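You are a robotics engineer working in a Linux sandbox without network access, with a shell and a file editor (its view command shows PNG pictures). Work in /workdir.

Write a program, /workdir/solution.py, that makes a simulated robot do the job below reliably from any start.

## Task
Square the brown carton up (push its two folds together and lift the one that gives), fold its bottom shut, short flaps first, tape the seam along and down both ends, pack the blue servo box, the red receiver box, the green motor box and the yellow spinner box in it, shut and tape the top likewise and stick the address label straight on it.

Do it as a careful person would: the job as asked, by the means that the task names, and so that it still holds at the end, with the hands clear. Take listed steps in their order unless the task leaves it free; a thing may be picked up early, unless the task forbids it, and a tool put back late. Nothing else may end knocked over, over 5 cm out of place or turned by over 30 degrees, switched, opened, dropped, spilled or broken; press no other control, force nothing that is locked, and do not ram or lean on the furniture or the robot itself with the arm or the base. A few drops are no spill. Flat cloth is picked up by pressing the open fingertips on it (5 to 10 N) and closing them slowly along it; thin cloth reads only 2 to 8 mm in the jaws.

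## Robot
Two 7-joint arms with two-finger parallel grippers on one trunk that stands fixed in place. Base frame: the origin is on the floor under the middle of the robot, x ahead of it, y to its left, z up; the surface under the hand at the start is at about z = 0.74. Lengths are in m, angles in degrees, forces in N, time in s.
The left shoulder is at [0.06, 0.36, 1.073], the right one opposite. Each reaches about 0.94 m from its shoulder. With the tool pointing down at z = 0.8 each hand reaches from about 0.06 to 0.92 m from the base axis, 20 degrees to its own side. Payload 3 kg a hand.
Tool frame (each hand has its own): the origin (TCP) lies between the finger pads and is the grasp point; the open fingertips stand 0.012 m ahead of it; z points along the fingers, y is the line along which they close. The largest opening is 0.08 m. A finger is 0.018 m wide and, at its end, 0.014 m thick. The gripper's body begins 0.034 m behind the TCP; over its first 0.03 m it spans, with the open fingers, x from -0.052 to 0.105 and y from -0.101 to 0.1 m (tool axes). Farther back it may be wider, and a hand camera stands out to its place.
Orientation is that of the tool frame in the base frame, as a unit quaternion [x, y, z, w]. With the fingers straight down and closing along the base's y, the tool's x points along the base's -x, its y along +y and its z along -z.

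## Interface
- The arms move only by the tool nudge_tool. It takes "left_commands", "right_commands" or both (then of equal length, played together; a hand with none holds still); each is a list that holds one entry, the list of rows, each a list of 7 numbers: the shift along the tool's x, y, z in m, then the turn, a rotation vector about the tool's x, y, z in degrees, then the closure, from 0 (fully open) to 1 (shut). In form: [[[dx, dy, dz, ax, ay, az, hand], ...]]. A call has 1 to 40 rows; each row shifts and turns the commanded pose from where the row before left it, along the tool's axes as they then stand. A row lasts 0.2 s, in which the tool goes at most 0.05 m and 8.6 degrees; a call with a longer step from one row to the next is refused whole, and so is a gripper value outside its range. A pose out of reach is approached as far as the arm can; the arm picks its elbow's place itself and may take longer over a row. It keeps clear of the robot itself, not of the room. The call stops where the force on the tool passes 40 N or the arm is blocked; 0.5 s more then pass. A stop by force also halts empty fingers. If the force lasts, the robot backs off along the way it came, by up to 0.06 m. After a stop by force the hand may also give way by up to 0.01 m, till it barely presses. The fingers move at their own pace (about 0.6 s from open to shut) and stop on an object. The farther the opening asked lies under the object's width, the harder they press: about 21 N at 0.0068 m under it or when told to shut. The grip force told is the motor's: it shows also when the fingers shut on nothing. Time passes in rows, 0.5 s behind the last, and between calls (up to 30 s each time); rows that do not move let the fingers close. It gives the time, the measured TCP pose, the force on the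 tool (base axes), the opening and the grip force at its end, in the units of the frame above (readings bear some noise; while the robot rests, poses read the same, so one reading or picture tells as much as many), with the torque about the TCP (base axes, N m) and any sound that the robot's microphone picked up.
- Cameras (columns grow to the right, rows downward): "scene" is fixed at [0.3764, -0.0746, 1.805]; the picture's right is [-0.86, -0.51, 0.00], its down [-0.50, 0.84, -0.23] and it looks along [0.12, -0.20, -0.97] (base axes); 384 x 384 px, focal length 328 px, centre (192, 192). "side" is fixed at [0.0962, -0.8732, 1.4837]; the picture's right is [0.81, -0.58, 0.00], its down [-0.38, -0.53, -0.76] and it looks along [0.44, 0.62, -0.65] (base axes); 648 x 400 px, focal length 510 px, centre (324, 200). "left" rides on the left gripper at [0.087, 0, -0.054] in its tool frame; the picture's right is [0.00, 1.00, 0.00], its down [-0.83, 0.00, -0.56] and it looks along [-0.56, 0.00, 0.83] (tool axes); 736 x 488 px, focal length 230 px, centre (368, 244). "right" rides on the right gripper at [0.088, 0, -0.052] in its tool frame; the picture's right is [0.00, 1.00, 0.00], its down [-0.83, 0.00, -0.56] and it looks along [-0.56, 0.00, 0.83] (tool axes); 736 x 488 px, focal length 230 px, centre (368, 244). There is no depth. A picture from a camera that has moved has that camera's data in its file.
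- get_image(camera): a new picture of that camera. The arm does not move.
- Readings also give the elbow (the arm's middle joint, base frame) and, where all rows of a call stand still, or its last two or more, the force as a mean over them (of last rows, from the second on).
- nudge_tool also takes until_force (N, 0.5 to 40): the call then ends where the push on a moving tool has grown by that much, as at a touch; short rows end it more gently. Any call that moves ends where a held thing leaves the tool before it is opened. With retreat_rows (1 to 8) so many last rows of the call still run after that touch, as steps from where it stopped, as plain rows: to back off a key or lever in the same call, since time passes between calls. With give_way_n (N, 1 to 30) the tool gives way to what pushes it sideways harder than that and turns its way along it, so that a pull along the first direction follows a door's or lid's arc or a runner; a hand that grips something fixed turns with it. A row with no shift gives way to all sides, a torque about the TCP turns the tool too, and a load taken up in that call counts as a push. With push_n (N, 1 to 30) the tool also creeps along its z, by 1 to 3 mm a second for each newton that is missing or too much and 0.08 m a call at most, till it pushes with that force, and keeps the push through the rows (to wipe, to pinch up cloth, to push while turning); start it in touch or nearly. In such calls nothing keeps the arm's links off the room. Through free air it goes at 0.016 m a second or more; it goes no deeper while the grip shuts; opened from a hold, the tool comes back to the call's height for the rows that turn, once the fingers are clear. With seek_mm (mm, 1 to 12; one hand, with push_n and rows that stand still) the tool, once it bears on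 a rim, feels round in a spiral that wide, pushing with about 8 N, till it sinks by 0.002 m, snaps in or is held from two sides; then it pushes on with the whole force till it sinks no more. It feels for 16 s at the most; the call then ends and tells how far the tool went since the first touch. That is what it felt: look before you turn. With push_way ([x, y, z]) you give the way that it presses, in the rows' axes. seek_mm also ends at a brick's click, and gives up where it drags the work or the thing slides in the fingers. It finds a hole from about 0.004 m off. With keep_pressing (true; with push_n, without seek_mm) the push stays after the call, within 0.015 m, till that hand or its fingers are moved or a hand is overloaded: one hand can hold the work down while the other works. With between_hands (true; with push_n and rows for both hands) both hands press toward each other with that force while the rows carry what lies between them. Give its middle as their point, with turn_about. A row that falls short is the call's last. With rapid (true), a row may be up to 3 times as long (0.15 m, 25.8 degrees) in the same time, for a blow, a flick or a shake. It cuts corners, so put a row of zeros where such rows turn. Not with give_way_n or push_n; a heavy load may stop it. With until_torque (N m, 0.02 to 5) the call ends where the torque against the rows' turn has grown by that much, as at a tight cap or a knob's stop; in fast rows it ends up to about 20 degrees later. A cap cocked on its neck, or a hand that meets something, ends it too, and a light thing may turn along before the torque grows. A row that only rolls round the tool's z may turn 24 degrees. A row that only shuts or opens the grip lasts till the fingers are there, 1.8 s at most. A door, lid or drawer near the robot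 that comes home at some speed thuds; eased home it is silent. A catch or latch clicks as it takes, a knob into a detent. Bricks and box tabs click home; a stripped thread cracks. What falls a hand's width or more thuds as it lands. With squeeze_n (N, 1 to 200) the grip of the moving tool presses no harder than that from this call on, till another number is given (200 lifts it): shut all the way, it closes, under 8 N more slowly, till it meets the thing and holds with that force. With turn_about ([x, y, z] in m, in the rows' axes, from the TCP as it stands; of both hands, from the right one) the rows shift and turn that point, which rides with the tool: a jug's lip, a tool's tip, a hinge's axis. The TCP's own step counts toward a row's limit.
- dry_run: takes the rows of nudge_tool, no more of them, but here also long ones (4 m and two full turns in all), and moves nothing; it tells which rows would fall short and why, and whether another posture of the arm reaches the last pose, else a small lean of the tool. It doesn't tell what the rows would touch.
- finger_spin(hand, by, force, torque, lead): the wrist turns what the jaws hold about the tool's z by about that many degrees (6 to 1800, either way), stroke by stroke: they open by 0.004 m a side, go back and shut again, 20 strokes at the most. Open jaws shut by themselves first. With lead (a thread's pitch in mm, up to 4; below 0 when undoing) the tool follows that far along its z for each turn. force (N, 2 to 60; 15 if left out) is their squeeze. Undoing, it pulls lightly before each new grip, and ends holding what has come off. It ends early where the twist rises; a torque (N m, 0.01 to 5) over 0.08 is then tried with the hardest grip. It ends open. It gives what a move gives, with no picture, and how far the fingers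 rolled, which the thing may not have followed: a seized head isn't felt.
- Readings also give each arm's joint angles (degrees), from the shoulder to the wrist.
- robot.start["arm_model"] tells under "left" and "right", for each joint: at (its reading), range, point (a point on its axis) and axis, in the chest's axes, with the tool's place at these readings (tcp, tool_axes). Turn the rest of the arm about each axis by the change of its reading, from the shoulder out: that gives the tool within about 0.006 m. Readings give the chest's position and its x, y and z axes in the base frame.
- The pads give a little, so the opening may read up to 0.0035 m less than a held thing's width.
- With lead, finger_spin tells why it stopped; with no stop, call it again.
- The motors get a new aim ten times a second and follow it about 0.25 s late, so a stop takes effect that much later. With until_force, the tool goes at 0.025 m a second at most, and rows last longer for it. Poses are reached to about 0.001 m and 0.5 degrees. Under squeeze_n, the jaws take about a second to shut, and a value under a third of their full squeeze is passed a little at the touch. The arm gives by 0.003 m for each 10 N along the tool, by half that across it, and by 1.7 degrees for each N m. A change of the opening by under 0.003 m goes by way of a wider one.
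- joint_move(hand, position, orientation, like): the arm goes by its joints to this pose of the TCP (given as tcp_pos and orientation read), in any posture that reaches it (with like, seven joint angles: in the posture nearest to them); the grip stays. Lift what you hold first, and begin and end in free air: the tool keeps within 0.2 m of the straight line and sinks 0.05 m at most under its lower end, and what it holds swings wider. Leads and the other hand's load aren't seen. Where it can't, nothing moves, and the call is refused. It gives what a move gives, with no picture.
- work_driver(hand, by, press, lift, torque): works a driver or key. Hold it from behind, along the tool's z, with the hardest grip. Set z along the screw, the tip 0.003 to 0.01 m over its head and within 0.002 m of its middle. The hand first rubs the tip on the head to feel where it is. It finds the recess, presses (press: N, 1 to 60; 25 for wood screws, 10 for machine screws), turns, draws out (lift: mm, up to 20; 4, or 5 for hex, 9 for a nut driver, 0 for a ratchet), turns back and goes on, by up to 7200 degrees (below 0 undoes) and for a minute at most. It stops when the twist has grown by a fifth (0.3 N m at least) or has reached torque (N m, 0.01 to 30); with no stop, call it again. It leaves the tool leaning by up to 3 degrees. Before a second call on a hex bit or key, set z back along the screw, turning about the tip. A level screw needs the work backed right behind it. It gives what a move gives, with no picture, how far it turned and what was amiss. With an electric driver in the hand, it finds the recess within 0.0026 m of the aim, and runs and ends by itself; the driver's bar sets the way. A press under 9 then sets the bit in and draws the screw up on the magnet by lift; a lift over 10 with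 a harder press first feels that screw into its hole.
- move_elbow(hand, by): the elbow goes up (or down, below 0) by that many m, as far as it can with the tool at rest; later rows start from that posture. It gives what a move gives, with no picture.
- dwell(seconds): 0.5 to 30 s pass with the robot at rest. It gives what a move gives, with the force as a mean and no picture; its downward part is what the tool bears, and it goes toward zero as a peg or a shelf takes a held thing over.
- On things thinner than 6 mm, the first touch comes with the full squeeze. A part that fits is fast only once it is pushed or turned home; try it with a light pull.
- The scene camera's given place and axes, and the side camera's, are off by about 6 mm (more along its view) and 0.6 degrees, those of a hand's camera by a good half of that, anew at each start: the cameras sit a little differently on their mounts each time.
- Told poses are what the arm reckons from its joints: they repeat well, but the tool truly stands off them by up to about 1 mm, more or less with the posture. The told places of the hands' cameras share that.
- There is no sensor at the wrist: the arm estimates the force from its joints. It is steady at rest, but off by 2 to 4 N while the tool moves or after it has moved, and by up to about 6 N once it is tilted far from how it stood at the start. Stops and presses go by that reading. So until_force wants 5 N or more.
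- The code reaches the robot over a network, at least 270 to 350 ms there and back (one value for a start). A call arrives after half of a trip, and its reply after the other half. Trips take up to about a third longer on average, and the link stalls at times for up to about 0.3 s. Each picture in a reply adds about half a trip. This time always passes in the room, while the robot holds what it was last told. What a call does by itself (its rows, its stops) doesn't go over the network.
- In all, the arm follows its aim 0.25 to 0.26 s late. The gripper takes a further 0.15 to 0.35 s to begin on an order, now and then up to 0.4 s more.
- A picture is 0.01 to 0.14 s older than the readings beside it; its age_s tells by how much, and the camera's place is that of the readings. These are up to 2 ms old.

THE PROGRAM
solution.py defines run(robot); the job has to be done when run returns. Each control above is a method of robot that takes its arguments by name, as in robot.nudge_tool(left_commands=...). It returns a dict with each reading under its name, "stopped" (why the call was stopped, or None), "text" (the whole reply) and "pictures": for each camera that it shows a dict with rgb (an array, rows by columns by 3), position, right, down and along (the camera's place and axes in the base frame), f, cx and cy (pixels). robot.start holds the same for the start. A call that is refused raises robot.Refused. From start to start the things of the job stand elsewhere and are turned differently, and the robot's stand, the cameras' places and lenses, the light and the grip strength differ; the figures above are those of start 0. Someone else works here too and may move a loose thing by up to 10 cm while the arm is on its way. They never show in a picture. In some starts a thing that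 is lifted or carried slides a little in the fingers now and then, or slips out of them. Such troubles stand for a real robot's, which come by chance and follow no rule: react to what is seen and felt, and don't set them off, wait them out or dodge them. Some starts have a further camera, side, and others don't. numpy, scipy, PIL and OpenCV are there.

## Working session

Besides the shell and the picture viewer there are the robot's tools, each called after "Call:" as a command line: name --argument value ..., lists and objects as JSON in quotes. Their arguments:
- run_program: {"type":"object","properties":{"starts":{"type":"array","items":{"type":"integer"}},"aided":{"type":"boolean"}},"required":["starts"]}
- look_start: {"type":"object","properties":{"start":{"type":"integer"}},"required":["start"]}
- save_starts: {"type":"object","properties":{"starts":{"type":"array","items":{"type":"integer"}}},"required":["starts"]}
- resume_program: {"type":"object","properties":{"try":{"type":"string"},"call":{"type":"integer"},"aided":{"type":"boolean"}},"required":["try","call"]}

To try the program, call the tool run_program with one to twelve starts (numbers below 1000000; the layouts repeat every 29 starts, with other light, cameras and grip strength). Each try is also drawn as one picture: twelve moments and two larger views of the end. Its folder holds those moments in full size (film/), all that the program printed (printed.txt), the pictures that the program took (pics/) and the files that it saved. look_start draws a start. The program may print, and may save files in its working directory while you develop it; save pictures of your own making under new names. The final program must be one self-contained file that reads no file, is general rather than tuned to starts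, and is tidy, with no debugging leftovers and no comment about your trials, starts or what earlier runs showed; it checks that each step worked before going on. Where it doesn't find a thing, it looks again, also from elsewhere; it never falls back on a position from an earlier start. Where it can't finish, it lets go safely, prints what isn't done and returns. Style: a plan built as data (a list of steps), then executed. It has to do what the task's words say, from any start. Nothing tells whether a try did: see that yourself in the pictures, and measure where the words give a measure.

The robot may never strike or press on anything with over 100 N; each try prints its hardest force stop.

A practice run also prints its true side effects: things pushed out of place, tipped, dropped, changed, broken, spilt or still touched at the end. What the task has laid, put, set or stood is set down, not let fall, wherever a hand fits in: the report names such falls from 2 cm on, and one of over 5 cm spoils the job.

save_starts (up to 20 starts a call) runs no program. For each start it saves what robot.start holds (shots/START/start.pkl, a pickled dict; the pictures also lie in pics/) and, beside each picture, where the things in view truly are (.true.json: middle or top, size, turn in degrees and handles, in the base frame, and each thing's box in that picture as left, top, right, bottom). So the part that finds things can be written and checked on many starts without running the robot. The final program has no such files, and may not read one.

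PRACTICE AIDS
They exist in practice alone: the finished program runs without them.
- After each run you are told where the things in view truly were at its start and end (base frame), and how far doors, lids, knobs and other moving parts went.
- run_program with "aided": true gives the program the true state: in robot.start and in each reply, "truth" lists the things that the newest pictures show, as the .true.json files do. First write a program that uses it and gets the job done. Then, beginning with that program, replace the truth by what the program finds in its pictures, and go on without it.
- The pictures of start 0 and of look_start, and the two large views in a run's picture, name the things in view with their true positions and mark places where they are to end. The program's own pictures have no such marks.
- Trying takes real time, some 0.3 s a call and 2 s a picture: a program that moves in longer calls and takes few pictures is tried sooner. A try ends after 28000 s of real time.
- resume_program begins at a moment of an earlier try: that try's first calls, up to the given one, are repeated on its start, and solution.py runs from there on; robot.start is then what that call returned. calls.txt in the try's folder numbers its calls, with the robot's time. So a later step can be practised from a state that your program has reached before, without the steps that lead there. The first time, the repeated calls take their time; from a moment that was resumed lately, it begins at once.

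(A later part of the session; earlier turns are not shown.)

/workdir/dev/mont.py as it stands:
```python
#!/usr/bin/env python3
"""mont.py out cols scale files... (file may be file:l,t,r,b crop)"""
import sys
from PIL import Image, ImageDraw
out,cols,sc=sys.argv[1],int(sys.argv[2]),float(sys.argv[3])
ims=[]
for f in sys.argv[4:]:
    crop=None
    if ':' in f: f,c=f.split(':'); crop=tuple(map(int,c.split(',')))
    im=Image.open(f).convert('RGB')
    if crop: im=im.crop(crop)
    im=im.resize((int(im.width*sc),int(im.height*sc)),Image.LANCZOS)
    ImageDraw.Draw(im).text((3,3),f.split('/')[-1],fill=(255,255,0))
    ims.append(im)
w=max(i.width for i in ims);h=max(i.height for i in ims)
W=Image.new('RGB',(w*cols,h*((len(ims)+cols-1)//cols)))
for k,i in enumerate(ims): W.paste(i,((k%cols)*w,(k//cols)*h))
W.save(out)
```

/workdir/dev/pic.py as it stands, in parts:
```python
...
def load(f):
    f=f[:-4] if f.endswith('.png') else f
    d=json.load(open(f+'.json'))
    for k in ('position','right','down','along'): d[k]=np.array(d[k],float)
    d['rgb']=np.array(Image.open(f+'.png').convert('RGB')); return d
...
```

Call:
resume_program --try "022_start10" --call 76 --aided true

```text
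start 10: the program ran to its end; ended at 350 s after 23 calls; force stops 0; side effects: none; picture: runs/027_start10/film.png
truly, at the start (base frame, m): brown carton middle [0.538, -0.269, 0.742], turned -90.0 degrees; blue servo box middle [0.733, -0.023, 0.754], turned -156.0 degrees; brown carton inside top [0.494, -0.269, 0.818], turned -90.0 degrees; red receiver box middle [0.469, -0.076, 0.752], turned -161.0 degrees; green motor box middle [0.393, -0.022, 0.76], turned -1.0 degrees; yellow spinner box middle [0.595, -0.012, 0.758], turned 171.0 degrees; address label middle [0.743, -0.144, 0.815], turned -90.0 degrees; brown carton back bottom flap middle [0.449, -0.419, 0.751], turned to 0.0 degrees (shut 90.0, open 0.0); brown carton back wall middle [0.538, -0.419, 0.751], turned to 178.0 degrees (shut 90.0, open 0.0); brown carton back top flap middle [0.627, -0.419, 0.751], turned to 0.0 degrees (shut 90.0, open 0.0); grey sock middle [0.705, 0.126, 0.771], its own corners (two of the hem, then the upper outer ends) [[0.659, 0.146, 0.743], [0.695, 0.106, 0.754], [0.713, 0.134, 0.741], [0.73, 0.181, 0.742]], the middle of its top edge [0.713, 0.139, 0.83], 22% lying open; red tape gun middle [0.582, -0.66, 0.769], turned 10.0 degrees; grey sock middle [0.561, 0.13, 0.769], its own corners (two of the hem, then the upper outer ends) [[0.535, 0.095, 0.745], [0.59, 0.147, 0.749], [0.548, 0.166, 0.75], [0.593, 0.171, 0.75]], the middle of its top edge [0.559, 0.091, 0.775], 21% lying open; brown carton front bottom flap middle [0.449, -0.269, 0.742], turned to 0.0 degrees (shut 90.0, open 0.0); brown carton left bottom flap middle [0.453, -0.239, 0.748], turned to 0.0 degrees (shut 90.0, open 0.0); brown carton left wall middle [0.538, -0.239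, 0.748], turned to 2.0 degrees (shut 90.0, open 0.0)
truly, at the end (base frame, m): brown carton middle [0.569, -0.227, 0.866], turned -177.0 degrees; blue servo box middle [0.733, -0.023, 0.754], turned -156.0 degrees; brown carton inside top [0.573, -0.304, 0.911], turned -177.0 degrees; red receiver box middle [0.469, -0.076, 0.752], turned -161.0 degrees; green motor box middle [0.393, -0.022, 0.76], turned -1.0 degrees; yellow spinner box middle [0.595, -0.012, 0.758], turned 171.0 degrees; address label middle [0.743, -0.144, 0.815], turned -90.0 degrees; brown carton left bottom flap middle [0.638, -0.299, 0.911], turned to 93.5 degrees (shut 90.0, open 0.0); brown carton right bottom flap middle [0.501, -0.309, 0.911], turned to 92.8 degrees (shut 90.0, open 0.0); brown carton left wall middle [0.676, -0.299, 0.866], turned to 87.5 degrees (shut 90.0, open 0.0); brown carton right wall middle [0.463, -0.309, 0.866], turned to 87.5 degrees (shut 90.0, open 0.0); brown carton back bottom flap middle [0.568, -0.342, 0.917], turned to 90.2 degrees (shut 90.0, open 0.0); brown carton front bottom flap middle [0.571, -0.265, 0.917], turned to 90.4 degrees (shut 90.0, open 0.0); brown carton back wall middle [0.57, -0.381, 0.866], turned to 92.5 degrees (shut 90.0, open 0.0); brown carton right top flap middle [0.463, -0.309, 0.782], turned to -0.0 degrees (shut 90.0, open 0.0); brown carton left top flap middle [0.676, -0.299, 0.782], turned to -0.0 degrees (shut 90.0, open 0.0)
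truly, parts that move: brown carton back bottom flap turns from 90 (shut) to 0 (open) degrees: 0 at the start, 0 to 90.4 on the way, 90.2 at the end; brown carton back wall turns from 90 (shut) to 0 (open) degrees: 178 at the start, 92.5 to 178 on the way, 92.5 at the end; brown carton back top flap turns from 90 (shut) to 0 (open) degrees: 0 at the start, 0 to 0 on the way, 0 at the end; brown carton front bottom flap turns from 90 (shut) to 0 (open) degrees: 0 at the start, 0 to 90.4 on the way, 90.4 at the end; brown carton left bottom flap turns from 90 (shut) to 0 (open) degrees: 0 at the start, 0 to 93.6 on the way, 93.5 at the end; brown carton left wall turns from 90 (shut) to 0 (open) degrees: 2 at the start, 2 to 87.5 on the way, 87.5 at the end; brown carton right bottom flap turns from 90 (shut) to 0 (open) degrees: 93 at the start, 92.8 to 93 on the way, 92.8 at the end; brown carton right wall turns from 90 (shut) to 0 (open) degrees: 87.4 at the start, 87.4 to 87.5 on the way, 87.5 at the end
[1] t265 |L 506,-296,933 e0,-0,3 F-1,1,12 w44.1
[2] t272 |R 807,-296,1021 e-0,0,1 F1,1,-2 w21.9
[3] t275 |R 781,-298,1022 e2,-0,2 F8,1,-1 w22.2
[4] t277 |R 782,-298,1051 e2,-0,2 F6,1,-3 w22.2 SND heard: rip
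[5] t279 |R 782,-297,1078 e2,0,2 F5,1,-3 w22.2 SND heard: rip
[6] t284 |R 740,-299,1109 e1,0,3 F7,1,3 w21.9 SND heard: rip
[7] t289 |R 623,-302,1120 e-0,1,3 F3,-0,6 w21.9 SND heard: rip, rip, rip
   T : C[0.568, -0.233, 0.866] y-179 t90 Bb=90 Bw=93 Fb=90 Ft=0 Lb=94 Rb=93 Rt=-0 Rw=87 
[8] t293 |L 565,-242,933 e-0,-0,5 F-5,-2,16 w0.0
[9] t300 |R 395,-310,1108 e0,1,2 F3,0,7 w21.9 SND heard: rip, rip, rip, rip, rip
[10] t309 |R 281,-315,1009 e1,0,-0 F2,0,-1 w22.0 SND heard: rip
    qL [0.6, 63.2, 57.6, 94.2, -26.0, 11.8, -40.3] qR [-32.7, -12.7, -7.1, 166.4, 51.1, 105.9, -49.1]
[11] t310 |R 287,-314,1008 e-1,1,-0 F-5,0,-2 w22.0
[12] t312 |R 287,-313,983 e-1,2,-0 F-4,-0,-1 w22.0 SND heard: rip
[13] t314 |R 287,-314,954 e-1,1,-0 F-4,2,-0 w22.0 SND heard: rip
    qL [0.6, 63.2, 57.5, 94.1, -26.0, 11.7, -40.3] qR [-30.6, 1.1, -6.1, 163.5, 52.3, 99.8, -57.2]
   T : C[0.57, -0.232, 0.866] y-177 t90 Bb=90 Bw=93 Fb=90 Ft=2 Lb=94 Lw=87 Rb=93 Rw=87 
[14] t320 |R 362,-312,1029 e1,1,0 F1,2,-2 w22.0
[15] t322 |R 318,-313,1029 e1,0,0 F2,2,-1 w22.0
[16] t325 |R 329,-313,1150 e1,0,1 F1,1,-3 w22.0 SND heard: snap
[17] t328 |L 559,-93,1025 e-1,-1,-3 F-4,-3,-2 w0.0
   T : C[0.569, -0.227, 0.866] y-177 t90 Bb=90 Bw=92 Fb=90 Ft=2 Lb=94 Lw=88 Rb=93 Rw=88 
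[18] t335 |R 543,-685,786 e3,0,1 F0,1,-4 w21.9
[19] t342 |R 542,-684,915 e2,1,0 F-1,2,-1 w55.9
[20] t348 |L 425,-294,953 e-1,-2,-3 F-3,0,-2 w0.0 |R 692,-323,957 e1,0,2 F1,1,-0 w55.9
   T : C[0.569, -0.227, 0.866] y-177 t90 Bb=90 Bw=92 Fb=90 Lb=94 Lt=-0 Lw=88 Rb=93 Rt=-0 Rw=88
```

```bash
cd /workdir; ls; ls dev; ls runs | tail -8; ls runs/027_start10 runs/027_start10/pics; tail -5 runs/027_start10/calls.txt
```

```text
__pycache__
dev
pics
runs
shots
solution.py
start0
e1.py
e10.py
e11.py
e2.py
e3.py
e4.py
e5.py
e6.py
e7.py
e8.py
e8b.py
e9.py
lay.py
lib.py
mk.sh
mont.py
pic.py
020_start10
021_start10
022_start10
023_start10
024_start10
025_start10
026_start10
027_start10
runs/027_start10:
calls.txt
film
film.png
pics
printed.txt
solution.py

runs/027_start10/pics:
110_side.json
110_side.png
135_left.json
135_left.png
136_right.json
136_right.png
137_side.json
137_side.png
95 342.3 s nudge_tool
96 347.8 s nudge_tool
97 348.1 s get_image
98 348.6 s get_image
99 349.2 s get_image
```

```bash
cd /workdir; cat dev/lib.py
```

```text
import math, time
import numpy as np
import cv2
from scipy.spatial.transform import Rotation as Rot

X, Y, Z = np.eye(3)
HANDS = ("left", "right")


def vec(*a):
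    return np.array(a, float)


def unit(v):
    v = np.asarray(v, float)
    return v / np.linalg.norm(v)


def turn(axis, deg):
    return Rot.from_rotvec(unit(axis) * math.radians(deg)).as_matrix()


def frame(z, x=None, y=None):
    z = unit(z)
    if x is not None:
        x = unit(np.asarray(x, float) - z * np.dot(x, z))
        return np.column_stack([x, np.cross(z, x), z])
    y = unit(np.asarray(y, float) - z * np.dot(y, z))
    return np.column_stack([np.cross(y, z), y, z])


DOWN = frame(-Z, y=Y)


def rotvec(A, B):
    return Rot.from_matrix(A.T @ B).as_rotvec()


class Bot:
    def __init__(self, robot):
        self.robot = robot
        self.last = robot.start
        self.grip = {h: (1.0 if robot.start[h + "_grasp_force"] > 5 else round(max(0.0, 1 - robot.start[h + "_width"] / 0.08), 2)) for h in HANDS}
        self.cmd = {h: self.pose(h) for h in HANDS}
        self.n = 0

    def pose(self, h):
        return np.array(self.last[h + "_tcp_pos"], float), Rot.from_quat(self.last[h + "_orientation"]).as_matrix()

    def force(self, h):
        return np.array(self.last[h + "_contact_force"], float)

    def sync(self, *hs):
        for h in hs or HANDS:
            self.cmd[h] = self.pose(h)

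    def note(self, tag="", hands=HANDS):
        r = self.last
        f = lambda v, k=1, d=0: ",".join(f"{x*k:.{d}f}" for x in v)
        s = f"[{self.n}]{tag} t{r['clock']:.0f}"
        for h in hands:
            p, R = self.pose(h)
            s += f" |{h[0].upper()} {f(p,1000)} e{f(p - self.cmd[h][0],1000)} F{f(self.force(h))} w{r[h+'_width']*1000:.1f}"
        if r.get("stopped"):
            s += " STOP " + str(r["stopped"])[:110]
        for l in r["text"].split("\n"):
            if "sound" in l.lower() or "heard" in l.lower() or "microphone" in l.lower():
                s += " SND " + l
        print(s)

    def path(self, left=None, right=None, step=0.04, deg=7.0, tag="", **opt):
        """left/right: lists of waypoints (p, R[, grip]) of equal length."""
        ways = {h: w for h, w in zip(HANDS, (left, right)) if w}
        count = len(next(iter(ways.values())))
        cur = {h: self.cmd[h] for h in ways}
        grip = dict(self.grip)
        seq = {h: [] for h in ways}
        for i in range(count):
            n = 1
            tgt = {}
            for h, w in ways.items():
                p = cur[h][0] if w[i][0] is None else np.asarray(w[i][0], float)
                R = cur[h][1] if w[i][1] is None else w[i][1]
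                if len(w[i]) > 2 and w[i][2] is not None:
                    grip[h] = w[i][2]
                tgt[h] = (p, R)
                n = max(n, math.ceil(np.linalg.norm(p - cur[h][0]) / step - 1e-6),
                        math.ceil(np.degrees(np.linalg.norm(rotvec(cur[h][1], R))) / deg - 1e-6))
            for h in ways:
                (p0, R0), (p1, R1) = cur[h], tgt[h]
                rv = rotvec(R0, R1)
                for k in range(1, n + 1):
                    seq[h].append((p0 + (p1 - p0) * k / n, R0 @ Rot.from_rotvec(rv * k / n).as_matrix(), grip[h]))
                cur[h] = tgt[h]
        total = len(next(iter(seq.values())))
        calls = math.ceil(total / 40)
        size = math.ceil(total / calls)
        for a in range(0, total, size):
            args = {}
            for h in ways:
                p0, R0 = self.cmd[h]
                rows = []
                for p, R, g in seq[h][a:a + size]:
                    rows.append([*map(float, R0.T @ (p - p0)), *map(float, np.degrees(rotvec(R0, R))), float(g)])
                    p0, R0 = p, R
                args[h + "_commands"] = [rows]
                self.cmd[h] = (p0, R0)
                self.grip[h] = g
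            self.last = self.robot.nudge_tool(**args, **opt)
            self.n += 1
            self.note(tag, ways)
            short = [l for l in self.last["text"].split("\n") if "out of reach" in l]
            if short:
                print("   SHORT", short)
            if self.last.get("stopped") or short:
                self.sync(*ways)
                return False
        return True

    def go(self, h, p=None, R=None, g=None, **opt):
        return self.path(**{h: [(p, R, g)]}, **opt)

    def look(self, cam):
        r = self.robot.get_image(camera=cam)
        self.n += 1
        self.truth = r.get("truth")
        return r["pictures"][cam]


CAM_AT = vec(0.087, 0, -0.054)
CAM_AXES = np.column_stack([vec(0, 1, 0), unit([-0.828, 0, -0.561]), unit([-0.561, 0, 0.828])])


def view(eye, target, right):
    """Tool pose that puts the hand camera at eye, looking at target, picture's right along right."""
    eye = np.asarray(eye, float)
    C = frame(np.asarray(target) - eye, x=right)
    R = C @ CAM_AXES.T
    return eye - R @ CAM_AT, R


class Arm:
    """Kinematics of one arm, from the model that the robot gives."""

    def __init__(self, start, hand):
        m = start["arm_model"][hand]
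        chest = np.array(start["chest axes"], float).T
        origin = np.array(start["chest position"], float)
        self.at = np.radians(m["at"])
        self.low, self.high = np.radians(m["range"]).T
        self.points = np.array(m["point"]) @ chest.T + origin
        self.axes = np.array([unit(chest @ a) for a in m["axis"]])
        self.tcp = chest @ m["tcp"] + origin
        self.tool = Rot.from_matrix(chest @ np.array(m["tool_axes"]).T).as_matrix()
        self.cross = [np.cross(np.eye(3), a) for a in self.axes]

    def forward(self, q):
        R, t = np.eye(3), np.zeros(3)
        points, axes = np.empty((7, 3)), np.empty((7, 3))
        for i, d in enumerate(q - self.at):
            points[i], axes[i] = R @ self.points[i] + t, R @ self.axes[i]
            K = self.cross[i]
            S = np.eye(3) + math.sin(d) * K + (1 - math.cos(d)) * K @ K
            t = t + R @ (self.points[i] - S @ self.points[i])
            R = R @ S
        return R @ self.tcp + t, R @ self.tool, points, axes

    def solve(self, p, R, q, rounds=60, margin=0.03):
        q = np.array(q, float)
        for _ in range(rounds):
            tp, tR, points, axes = self.forward(q)
            e = np.concatenate([p - tp, 0.3 * (tR @ rotvec(tR, R))])
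            if np.linalg.norm(e) < 3e-4:
                break
            J = np.vstack([np.cross(axes, tp - points).T, 0.3 * axes.T])
            free = np.ones(7)
            for _ in range(3):
                Jf = J * free
                dq = Jf.T @ np.linalg.solve(Jf @ Jf.T + 1e-4 * np.eye(6), e)
                stuck = ((q <= self.low + margin + 1e-9) & (dq < 0)) | ((q >= self.high - margin - 1e-9) & (dq > 0))
                if not stuck.any():
                    break
                free[stuck] = 0
            q = np.clip(q + dq * min(1, 0.3 / (np.abs(dq).max() + 1e-9)), self.low + margin, self.high - margin)
        return q, float(np.linalg.norm(e))


def tell(b, tag="", truth=None, gun=False):
    T = truth if truth is not None else b.last.get("truth")
    if not T:
        return
    if isinstance(T, dict):
        T = T.get("things", list(T.values()))
    s = "   T " + tag + ": "
    for t in sorted(T, key=lambda t: t["name"]):
        n = t["name"]
        if n == "brown carton":
            s += f"C{t['centre']} y{t['yaw']:.0f} t{t['tilt']} "
        elif n.startswith("brown carton") and "now" in t:
            w = n.split()[2:]
            s += "".join(x[0].upper() if i == 0 else x[0] for i, x in enumerate(w[:2])) + f"={t['now']:.0f} "
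        elif "gun" in n or "tape" in n:
            s += f"G{t.get('centre')} y{t.get('yaw')} t{t.get('tilt')} " if gun else ""
    print(s)

TABLE = 0.74


def thing(T, name):
    for t in T or []:
        if t["name"] == name:
            return t


GRASP = vec(-0.187, 0.033, -0.004)


def gun_axes(t, al):
    a = math.radians(al)
    u = -math.cos(a) * t - math.sin(a) * Z
    v = -math.sin(a) * t + math.cos(a) * Z
    return np.column_stack([u, v, np.cross(u, v)])


def gun_tool(roller, M, gam=0):
    g = math.radians(gam)
    return roller + M @ GRASP, M @ frame(vec(math.sin(g), 0, -math.cos(g)), y=Y)


def rest(b, s=0.6, tag='', hands=HANDS):
    b.last = b.robot.dwell(seconds=s); b.n += 1
    b.note(tag + ' dwell', hands)
    print('    torque', [b.last[h + '_ft_torque'] for h in hands], 'grip', [b.last[h + '_grasp_force'] for h in hands])


def now(b, name):
    t = thing(b.last.get("truth"), "brown carton " + name)
    return None if t is None else t["now"]


def tip(point, n, R):
    """TCP pose at which the shut fingertips just touch, at point, a face that they push along n."""
    m = np.abs(R.T @ n)
    return point - 0.012 * R[:, 2] - n * (0.008 * m[0] + 0.014 * m[1]), R


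def spit(mid, a, half, beta, roll):
    """Both hands' poses on an axis a (toward the left hand); roll 0: cameras toward the robot, 90: up."""
    back = np.cross(Z, a)
    out = []
    for s in (1, -1):
        n = -s * a
        R = frame(n, x=turn(a, roll) @ back)
        R = turn(np.cross(Z, n), beta) @ R
        out.append(tip(mid + s * a * half, n, R))
    return out


def both(b, seq, g=None, **k):
    ok = b.path(left=[tuple(s[0]) + (g,) for s in seq], right=[tuple(s[1]) + (g,) for s in seq], **k)
    tell(b)
    return ok


def joints(b):
    print("    qL", b.last["left_joint angles"], "qR", b.last["right_joint angles"])
```

```bash
cd /workdir; python dev/mont.py /tmp/m.png 2 1.0 runs/027_start10/pics/135_left.png runs/027_start10/pics/136_right.png runs/027_start10/pics/137_side.png runs/027_start10/pics/110_side.png; cat dev/e10.py; cat dev/e11.py; cat dev/e9.py
```

```text
def run(robot):
    b = Bot(robot)
    c=vec(0.568,-0.309,0.9187); t=turn(Z,2)@-X; H=0.1085; r=0.012; a=np.cross(t,Z)
    def G(s,z,al): return gun_tool(c+t*s+Z*z,gun_axes(t,al))
    def g(seq,**k):
        ok=b.path(right=[G(*s) for s in seq],**k); return ok
    p,R=b.cmd['left']; b.path(left=[(p-Z*0.003,R)])
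    g([(-H-0.05,0.06,100),(-H-0.03,-0.06,112)],step=0.03,deg=5)
    g([(-H-r-0.004,-0.06,112),(-H-r+0.009,-0.06,112)],step=0.003)
    g([(-H-r+0.009,-0.03,112)],step=0.006)
    g([(-H-r+0.009,-0.003,112)],step=0.006)
    g([(-H-r+0.009,0.004,112),(-H-r+0.009,0.008,110),(-H+0.002,0.009,100)],step=0.003)
    g([(-H+0.07,0.009,85)],step=0.006,deg=3); tell(b)
    R2=turn(t,50)@frame(-Z,x=a)
    def side(up,out=0): return tip(c+a*(0.058+out)+Z*up,-Z,R2)+(1,)
    p,R=b.cmd['left']
    b.path(left=[(p+Z*0.02,R),(p+Z*0.04+a*0.08,R),side(0.03,0.03),side(0.01),side(0.003),side(-0.004)],step=0.02)
    g([(0.04,0.009,80),(H-0.03,0.008,70),(H,0.008,60)],step=0.008,deg=3)
    g([(H+r+0.003,0.008,55),(H+r+0.003,-0.004,20)],step=0.004,deg=4); joints(b)
    g([(H+r-0.005,-0.006,20)],step=0.003)
    g([(H+r-0.005,-0.03,20)],step=0.006)
    g([(H+r-0.005,-0.06,20)],step=0.006); joints(b); tell(b)
    g([(H+r+0.004,-0.062,25),(H+r+0.006,-0.062,55)],step=0.004,deg=3)
    g([(H+r+0.05,-0.062,55)],step=0.006)
    g([(H+r+0.06,0.05,62)],step=0.02)
    p,R=b.cmd['left']
    M=turn(Z,10); roller=vec(0.582,-0.66,0.769)+M@vec(0.1415,-0.0505,0)
    pg,Rg=gun_tool(roller,M)
    b.path(left=[(p+Z*0.03+a*0.02,R),(p+Z*0.1+a*0.15,R)],step=0.02); tell(b)
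    b.path(right=[(vec(0.42,-0.55,1.15),None),(pg+Z*0.25,Rg),(pg+Z*0.02,Rg)],step=0.03)
    b.path(right=[(pg,Rg),(pg,Rg,0.3),(pg+Z*0.15,Rg)],step=0.006)
    b.path(left=[view(c+vec(-0.2,0.1,0.05),c+vec(-0.1,0,-0.03),X)],right=[view(c+vec(0.2,-0.08,0.05),c+vec(0.1,0,-0.03),-X-Y)])
    b.look('left'); b.look('right'); b.look('side'); tell(b,'',b.truth,1)

def run(robot):
    b = Bot(robot)
    c=vec(0.568,-0.309,0.9187); t=turn(Z,2)@-X; H=0.1085; r=0.012; a=np.cross(t,Z)
    def G(s,z,al): return gun_tool(c+t*s+Z*z,gun_axes(t,al))
    def g(seq,**k):
        ok=b.path(right=[G(*s) for s in seq],**k); return 'heard' in b.last['text']
    p,R=b.cmd['left']; b.path(left=[(p-Z*0.003,R)])
    g([(-H-0.05,0.06,95),(-H-0.03,-0.055,95)],step=0.03,deg=5)
    for al,d in [(95,0.009),(95,0.013),(115,0.006),(115,0.012)]:
        print('TEST',al,d)
        g([(-H-r-0.01,-0.05,al)],step=0.02,deg=5)
        h=g([(-H-r-0.003,-0.05,al),(-H-r+d,-0.05,al)],step=0.003); rest(b,1.0,hands=['right'])
        h|='heard' in b.last['text']
        h|=g([(-H-r+d,-0.008,al)],step=0.005); tell(b)
        if h: break
        g([(-H-r-0.01,-0.008,al)],step=0.005)
    g([(-H-r-0.03,0.05,al)],step=0.01)
    g([(-H-r-0.03,0.15,90)],step=0.02)
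    b.look('side'); b.look('scene')

def run(robot):
    b = Bot(robot); tell(b)
    c=vec(0.553,-0.314,0.866); c2=vec(0.57,-0.30,0.866)
    R=frame(-Z,x=-Y); P=c+vec(-0.0768,0,0.108)
    b.path(left=[(b.cmd['left'][0]+Z*0.12,None)],right=[(b.cmd['right'][0]+Z*0.12,None)])
    b.path(left=[(vec(0.5,0.05,1.08),DOWN)])
    b.path(right=[(P+Z*0.06,R,0.6),(P,R,0.6),(P,R,1)],step=0.03); tell(b)
    b.path(right=[(P+Z*0.015,R)],step=0.005); tell(b)
    seq=[(c+(c2-c)*k+turn(Z,-90*k)@(P-c)+Z*0.015,turn(Z,-90*k)@R) for k in np.linspace(0,1,16)[1:]]
    p,R=seq[-1]
    b.path(right=seq+[(p-Z*0.008,R),(p-Z*0.015,R)]); tell(b)
    b.path(right=[(None,None,0.6),(p+Z*0.06,R,0.6)]); tell(b)
    c=c2; a=Y
    def press(phi,r,tilt=30,up=0.0):
        out=[]
        for s in (1,-1):
            n=-s*a
            hinge=c+s*a*0.0765+Z*0.0505
            R=turn(np.cross(Z,n),-tilt)@frame(-Z,x=-n)
            f=math.radians(phi); d=Z*math.cos(f)+n*math.sin(f); o=Z*math.sin(f)-n*math.cos(f)
            out.append(tip(hinge+d*r+o*0.002+Z*up,-o,R))
        return out
    both(b,[press(-25,0.06,up=0.06),press(-25,0.06)],g=1); joints(b)
    if not both(b,[press(p,0.06-0.02*max(p,0)/90) for p in range(-20,61,5)]): return
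    if not both(b,[press(p,0.045) for p in range(65,96,5)]): return
    b.last=robot.dwell(seconds=6); b.look('side')
    both(b,[press(p,0.045) for p in range(90,39,-5)]+[press(30,0.06,up=0.06)])
    b.look('side'); tell(b,'',b.truth)
    # hold
    top=c[2]+0.0505+0.002
    Rh=turn(Z,-40)@turn(Y,-30)@DOWN
    Ph=vec(c[0]-0.06,c[1],top)
    def hold(up): return tip(Ph+Z*up,-Z,Rh)+(0.45,)
    M=turn(Z,10); roller=vec(0.582,-0.66,0.769)+M@vec(0.1415,-0.0505,0)
    p,R=gun_tool(roller,M)
    b.path(right=[(vec(0.5,-0.6,1.0),R,0.3)])
    b.path(left=[hold(0.08)]); b.path(left=[hold(0.01),hold(-0.003)],step=0.008); tell(b); joints(b)
    b.path(right=[(p+Z*0.08,R,0.3),(p,R,0.3),(p,R,1)],step=0.025)
    b.path(right=[(p+Z*0.03,R,1)],step=0.006)
    b.path(right=[(p+Z*0.25,R,1)],step=0.03); joints(b)
    b.look('side'); tell(b,'',b.truth,1)
```

View /tmp/m.png

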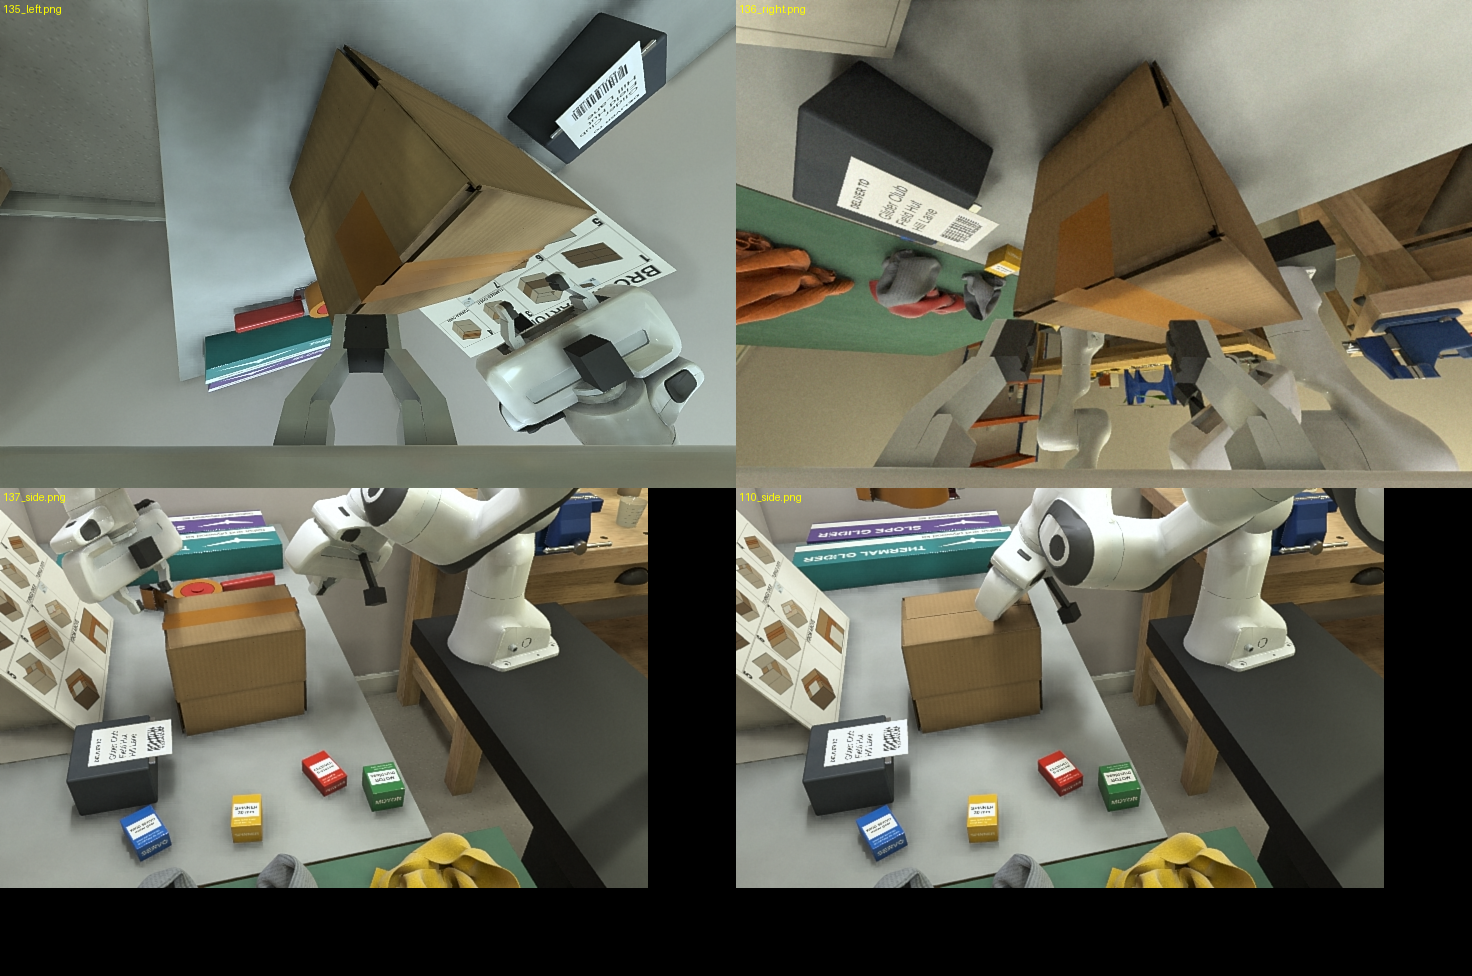

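```bash
cd /workdir; cat dev/e7.py; cat dev/e8b.py; cat dev/e2.py; cat dev/e6.py; cat dev/lay.py; cat dev/pic.py; ls shots/10 shots/10/pics; python - <<'E'
import json,glob
for f in sorted(glob.glob('shots/10/pics/*scene.true.json')):
    d=json.load(open(f))
    print(json.dumps(d)[:6000])
E
```

```text
def run(robot):
    b = Bot(robot); tell(b)
    def both(seq,**k):
        ok=b.path(left=[s[0]+(1,) for s in seq],right=[s[1]+(1,) for s in seq],**k)
        print('    qL',b.last['left_joint angles'],'qR',b.last['right_joint angles']); tell(b)
        return ok
    c=vec(0.538,-0.314,0.818); a=Y; H=0.108
    m=c+Z*0.03
    both([spit(m+Z*0.12,a,H+0.03,35,0),spit(m,a,H+0.03,35,0)])
    both([spit(m,a,H+0.005,35,0),spit(m,a,H-0.003,35,0)],step=0.005)
    both([spit(m+Z*0.03,a,H-0.003,35,0),spit(m+Z*0.1,a,H-0.003,10,0)],step=0.01,deg=3)
    b.look('side')
    both([spit(m+Z*0.1,a,H-0.003,10,r) for r in np.linspace(0,90,20)[1:]])
    b.look('side')
    e=vec(c[0]+0.03,c[1],0.8655)
    both([spit(e+Z*0.02,a,H-0.003,15,90),spit(e,a,H-0.003,15,90)],step=0.005)
    both([spit(e,a,H+0.005,15,90),spit(e,a,H+0.05,15,90)],step=0.004)
    b.look('side'); tell(b,'',b.truth)

def run(robot):
    b = Bot(robot); tell(b)
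    c=vec(0.5525,-0.314,0.866); a=Y
    def press(phi,r,tilt=18,up=0.0):
        out=[]
        for s in (1,-1):
            n=-s*a
            hinge=c+s*a*0.1065+Z*0.047
            R=turn(np.cross(Z,n),-tilt)@frame(-Z,x=-X)
            f=math.radians(phi); d=Z*math.cos(f)+n*math.sin(f); o=Z*math.sin(f)-n*math.cos(f)
            w=R[:,1]*np.sign(R[:,1]@n)
            P=hinge+d*r+o*0.002+Z*up
            edges=[0.012*R[:,2]+w*k for k in (0.04,0.054)]
            e=min(edges,key=lambda e:e@o)
            out.append((P-(0.012*R[:,2]+w*0.047)-o*((e-(0.012*R[:,2]+w*0.047))@o),R))
        return out
    def ang(): print('    ==',now(b,'left bottom flap'),now(b,'right bottom flap'))
    def cycle(top,hold,back=5):
        both(b,[press(p,0.04) for p in range(70,top+1,5)]); ang()
        while hold>0:
            b.last=robot.dwell(seconds=min(hold,30)); hold-=30
        b.note(); ang()
        both(b,[press(p,0.04) for p in np.arange(top,64,-back)]); ang()
    cycle(140,0); cycle(140,10); cycle(140,60); cycle(155,2); cycle(140,0,2)

def run(robot):
    b = Bot(robot)
    RL = frame(-Z, x=Y); RR = turn(X,-12)@frame(-Z, x=-Y)
    fl = vec(0.538,-0.164,TABLE); fr = vec(0.538,-0.524,TABLE)
    def lf(d,t=8,up=0.0005):
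        R=turn(X,-t)@RL
        return fl-Y*d+R@vec(0.008,0,-0.012)+Z*(0.016*math.sin(math.radians(t))+up),R
    def arc(a,d,up=0.0):
        a=math.radians(a); return fr+Y*d+vec(0,0.15*(1-math.cos(a)),0.15*math.sin(a))+vec(0,-0.002,0.001+up)+RR@vec(0.008,0,-0.012),RR
    b.path(left=[lf(-0.012,up=0.12)], right=[arc(0,-0.012,0.12)+(1,)])
    b.path(left=[lf(-0.012,up=0.01)+(1,),lf(-0.012)], right=[arc(0,-0.012,0.01),arc(0,-0.012)],step=0.02)
    b.path(left=[lf(0.002)], right=[arc(0,0.002)],step=0.003)
    b.path(right=[arc(6,0.002)],step=0.003); tell(b)
    for d in [0.004,0.006,0.008]:
        b.path(left=[lf(d)], right=[arc(6,d)],step=0.003); tell(b)
    b.path(left=[lf(0.006),lf(0.005),lf(0.004),lf(0.003)], right=[arc(12,0.006),arc(18,0.005),arc(24,0.004),arc(30,0.003)],step=0.005)
    tell(b)
    a0=30
    for a,t in [(45,10),(60,25),(75,28),(90,28)]:
        b.path(left=[lf(0.002,t)],right=[arc(a0,0.002)],tag='tilt')
        b.path(right=[arc(t,0.002) for t in np.linspace(a0,a,5)[1:]],tag=f'a{a}'); a0=a
        tell(b)
    b.look('side'); b.look('scene')
    b.path(right=[arc(t,0.002) for t in np.linspace(90,60,10)[1:]],tag=f'back'); tell(b)
    b.look('side')

def run(robot):
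    b = Bot(robot); tell(b)
    R0=frame(-Z, x=-Y)
    def fin(C,lean,over=0.008):
        R=turn(X,-lean)@R0
        return C+R@vec(0.008,0,-0.012+over),R
    c=thing(b.last['truth'],'brown carton')
    B=vec(0.538,c['centre'][1]-0.105,TABLE+0.006)
    def C(th,dr=0.0):
        a=math.radians(th); return B+(0.15+dr)*vec(0,-math.cos(a),math.sin(a))+vec(0,-0.002,0.002)
    b.path(right=[fin(C(106),12,0.003),fin(C(106),30,0.008)],step=0.004,deg=3); tell(b)
    b.path(right=[fin(C(108,-0.003),30)],step=0.002); tell(b)
    pl,Rl=b.cmd['left']
    b.path(left=[(pl+vec(0,0.03,0.06),Rl),(vec(0.5,0.1,1.0),Rl)],step=0.02); tell(b)
    b.look('side')
    for a0,a1 in ((108,120),(120,135),(135,148)):
        b.path(right=[fin(C(t,-0.003),30) for t in np.linspace(a0,a1,6)[1:]],tag=str(a1)); tell(b)
    b.look('side')
    b.path(right=[fin(C(t,-0.001),30) for t in np.linspace(148,120,12)[1:]],tag='back'); tell(b)
    b.path(right=[fin(C(t,0.003),30) for t in np.linspace(120,100,10)[1:]],tag='back'); tell(b)
    b.path(right=[fin(C(t,0.006),30) for t in np.linspace(100,70,10)[1:]],tag='back'); tell(b)
    b.go('right',b.cmd['right'][0]+vec(0,-0.05,0.05))
    b.look('side'); tell(b,'',b.truth)
import json,glob,numpy as np
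def truth(s):
    T={}
    for f in sorted(glob.glob(f'/workdir/shots/{s}/pics/*.true.json')):
        d=json.load(open(f)); d=d if isinstance(d,list) else d.get('things',d)
        for t in d:
            k=t['name']
            if k in T and T[k].get('centre')!=t.get('centre'): k=k+str(t.get('centre'))
            T[k]=t
    return T
import json, numpy as np, cv2
from PIL import Image
def load(f):
    f=f[:-4] if f.endswith('.png') else f
    d=json.load(open(f+'.json'))
    for k in ('position','right','down','along'): d[k]=np.array(d[k],float)
    d['rgb']=np.array(Image.open(f+'.png').convert('RGB')); return d
def ray(p,u,v):
    d=p['along']+p['right']*(u-p['cx'])/p['f']+p['down']*(v-p['cy'])/p['f']; return d/np.linalg.norm(d)
def onz(p,u,v,z):
    d=ray(p,u,v); return p['position']+d*(z-p['position'][2])/d[2]
def tri(obs):
    A=np.zeros((3,3));b=np.zeros(3)
    for p,u,v in obs:
        d=ray(p,u,v);M=np.eye(3)-np.outer(d,d);A+=M;b+=M@p['position']
    return np.linalg.solve(A,b)
def proj(p,P):
    d=np.asarray(P)-p['position']; w=d@p['along']
    return np.stack([p['cx']+p['f']*(d@p['right'])/w,p['cy']+p['f']*(d@p['down'])/w],-1)
def ortho(p,o,a,b,na,nb,res):
    i,j=np.meshgrid(np.arange(na),np.arange(nb))
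    P=np.asarray(o)+i[...,None]*res*np.asarray(a)+j[...,None]*res*np.asarray(b)
    uv=(proj(p,P)-0.5).astype(np.float32)
    return cv2.remap(p['rgb'],uv[...,0],uv[...,1],cv2.INTER_CUBIC)
shots/10:
pics
start.pkl

shots/10/pics:
000_left.json
000_left.png
000_left.true.json
000_right.json
000_right.png
000_right.true.json
000_scene.json
000_scene.png
000_scene.true.json
000_side.json
000_side.png
000_side.true.json
{"time_s": 0.0, "things": [{"name": "brown carton", "centre": [0.538, -0.269, 0.742], "size": [0.21, 0.101, 0.004], "yaw": -90.0, "tilt": 0, "foot_top_z": [0.74, 0.743]}, {"name": "blue servo box", "centre": [0.733, -0.023, 0.754], "size": [0.045, 0.06, 0.028], "yaw": -156.0, "tilt": 0, "foot_top_z": [0.74, 0.768], "box": [96, 128, 122, 152]}, {"name": "brown carton inside", "top": [0.494, -0.269, 0.818], "size": [0.198, 0.138], "yaw": -90.0}, {"name": "red receiver box", "centre": [0.469, -0.076, 0.752], "size": [0.042, 0.065, 0.024], "yaw": -161.0, "tilt": 0, "foot_top_z": [0.74, 0.764], "box": [126, 205, 154, 230]}, {"name": "green motor box", "centre": [0.393, -0.022, 0.76], "size": [0.048, 0.055, 0.04], "yaw": -1.0, "tilt": 0, "foot_top_z": [0.74, 0.78], "box": [112, 235, 137, 258]}, {"name": "yellow spinner box", "centre": [0.595, -0.012, 0.758], "size": [0.04, 0.055, 0.036], "yaw": 171.0, "tilt": 0, "foot_top_z": [0.74, 0.776], "box": [101, 172, 122, 190]}, {"name": "address label", "centre": [0.743, -0.144, 0.815], "size": [0.076, 0.114, 0.0], "yaw": -90.0, "tilt": 0, "foot_top_z": [0.814, 0.816], "box": [130, 101, 162, 138]}, {"name": "brown carton back bottom flap", "centre": [0.449, -0.419, 0.751], "handles": [[0.42, -0.453, 0.751]], "moves": "turns", "axis": [0.0, -1.0, 0.0], "pivot": [0.488, -0.419, 0.751], "now": 0.0, "shut_open": [90.0, 0.0], "box":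 [221, 182, 296, 220]}, {"name": "brown carton back wall", "centre": [0.538, -0.419, 0.751], "moves": "turns", "axis": [-1.0, 0.0, 0.0], "pivot": [0.538, -0.524, 0.749], "now": 178.0, "shut_open": [90.0, 0.0], "box": [212, 155, 289, 196]}, {"name": "brown carton back top flap", "centre": [0.627, -0.419, 0.751], "handles": [[0.657, -0.419, 0.751]], "moves": "turns", "axis": [0.0, 1.0, 0.0], "pivot": [0.589, -0.419, 0.751], "now": 0.0, "shut_open": [90.0, 0.0], "box": [208, 134, 262, 164]}, {"name": "grey sock", "centre": [0.705, 0.126, 0.771], "corners": [[0.677, 0.094, 0.753], [0.733, 0.093, 0.771], [0.739, 0.18, 0.744], [0.657, 0.148, 0.754]], "top_z": 0.835, "own_corners": [[0.659, 0.146, 0.743], [0.695, 0.106, 0.754], [0.713, 0.134, 0.741], [0.73, 0.181, 0.742]], "lies_open": 0.22, "neck": [0.713, 0.139, 0.83], "box": [42, 140, 76, 174]}, {"name": "red tape gun", "centre": [0.582, -0.66, 0.769], "size": [0.307, 0.125, 0.058], "yaw": 10.0, "tilt": 0, "foot_top_z": [0.74, 0.798], "handles": [[0.493, -0.693, 0.769]]}, {"name": "grey sock", "centre": [0.561, 0.13, 0.769], "corners": [[0.531, 0.168, 0.758], [0.535, 0.095, 0.745], [0.61, 0.112, 0.752], [0.585, 0.178, 0.748]], "top_z": 0.832, "own_corners": [[0.535, 0.095, 0.745], [0.59, 0.147, 0.749], [0.548, 0.166, 0.75], [0.593, 0.171, 0.75]], "lies_open": 0.21, "neck": [0.559, 0.091, 0.775], "box": [43, 184, 79, 214]}, {"name": "brown carton front bottom flap", "centre": [0.449, -0.269, 0.742], "handles": [[0.419, -0.235, 0.742]], "moves": "turns", "axis": [0.0, 1.0, 0.0], "pivot": [0.487, -0.269, 0.742], "now": 0.0, "shut_open": [90.0, 0.0], "box": [176, 196, 246, 231]}, {"name": "brown carton left bottom flap", "centre": [0.453, -0.239, 0.748], "handles": [[0.423, -0.263, 0.749]], "moves": "turns", "axis": [0.0, -1.0,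 0.03], "pivot": [0.491, -0.239, 0.748], "now": 0.0, "shut_open": [90.0, 0.0], "box": [170, 194, 225, 230]}, {"name": "brown carton left wall", "centre": [0.538, -0.239, 0.748], "moves": "turns", "axis": [-1.0, 0.0, 0.0], "pivot": [0.538, -0.314, 0.749], "now": 2.0, "shut_open": [90.0, 0.0], "box": [163, 165, 220, 205]}]}
```

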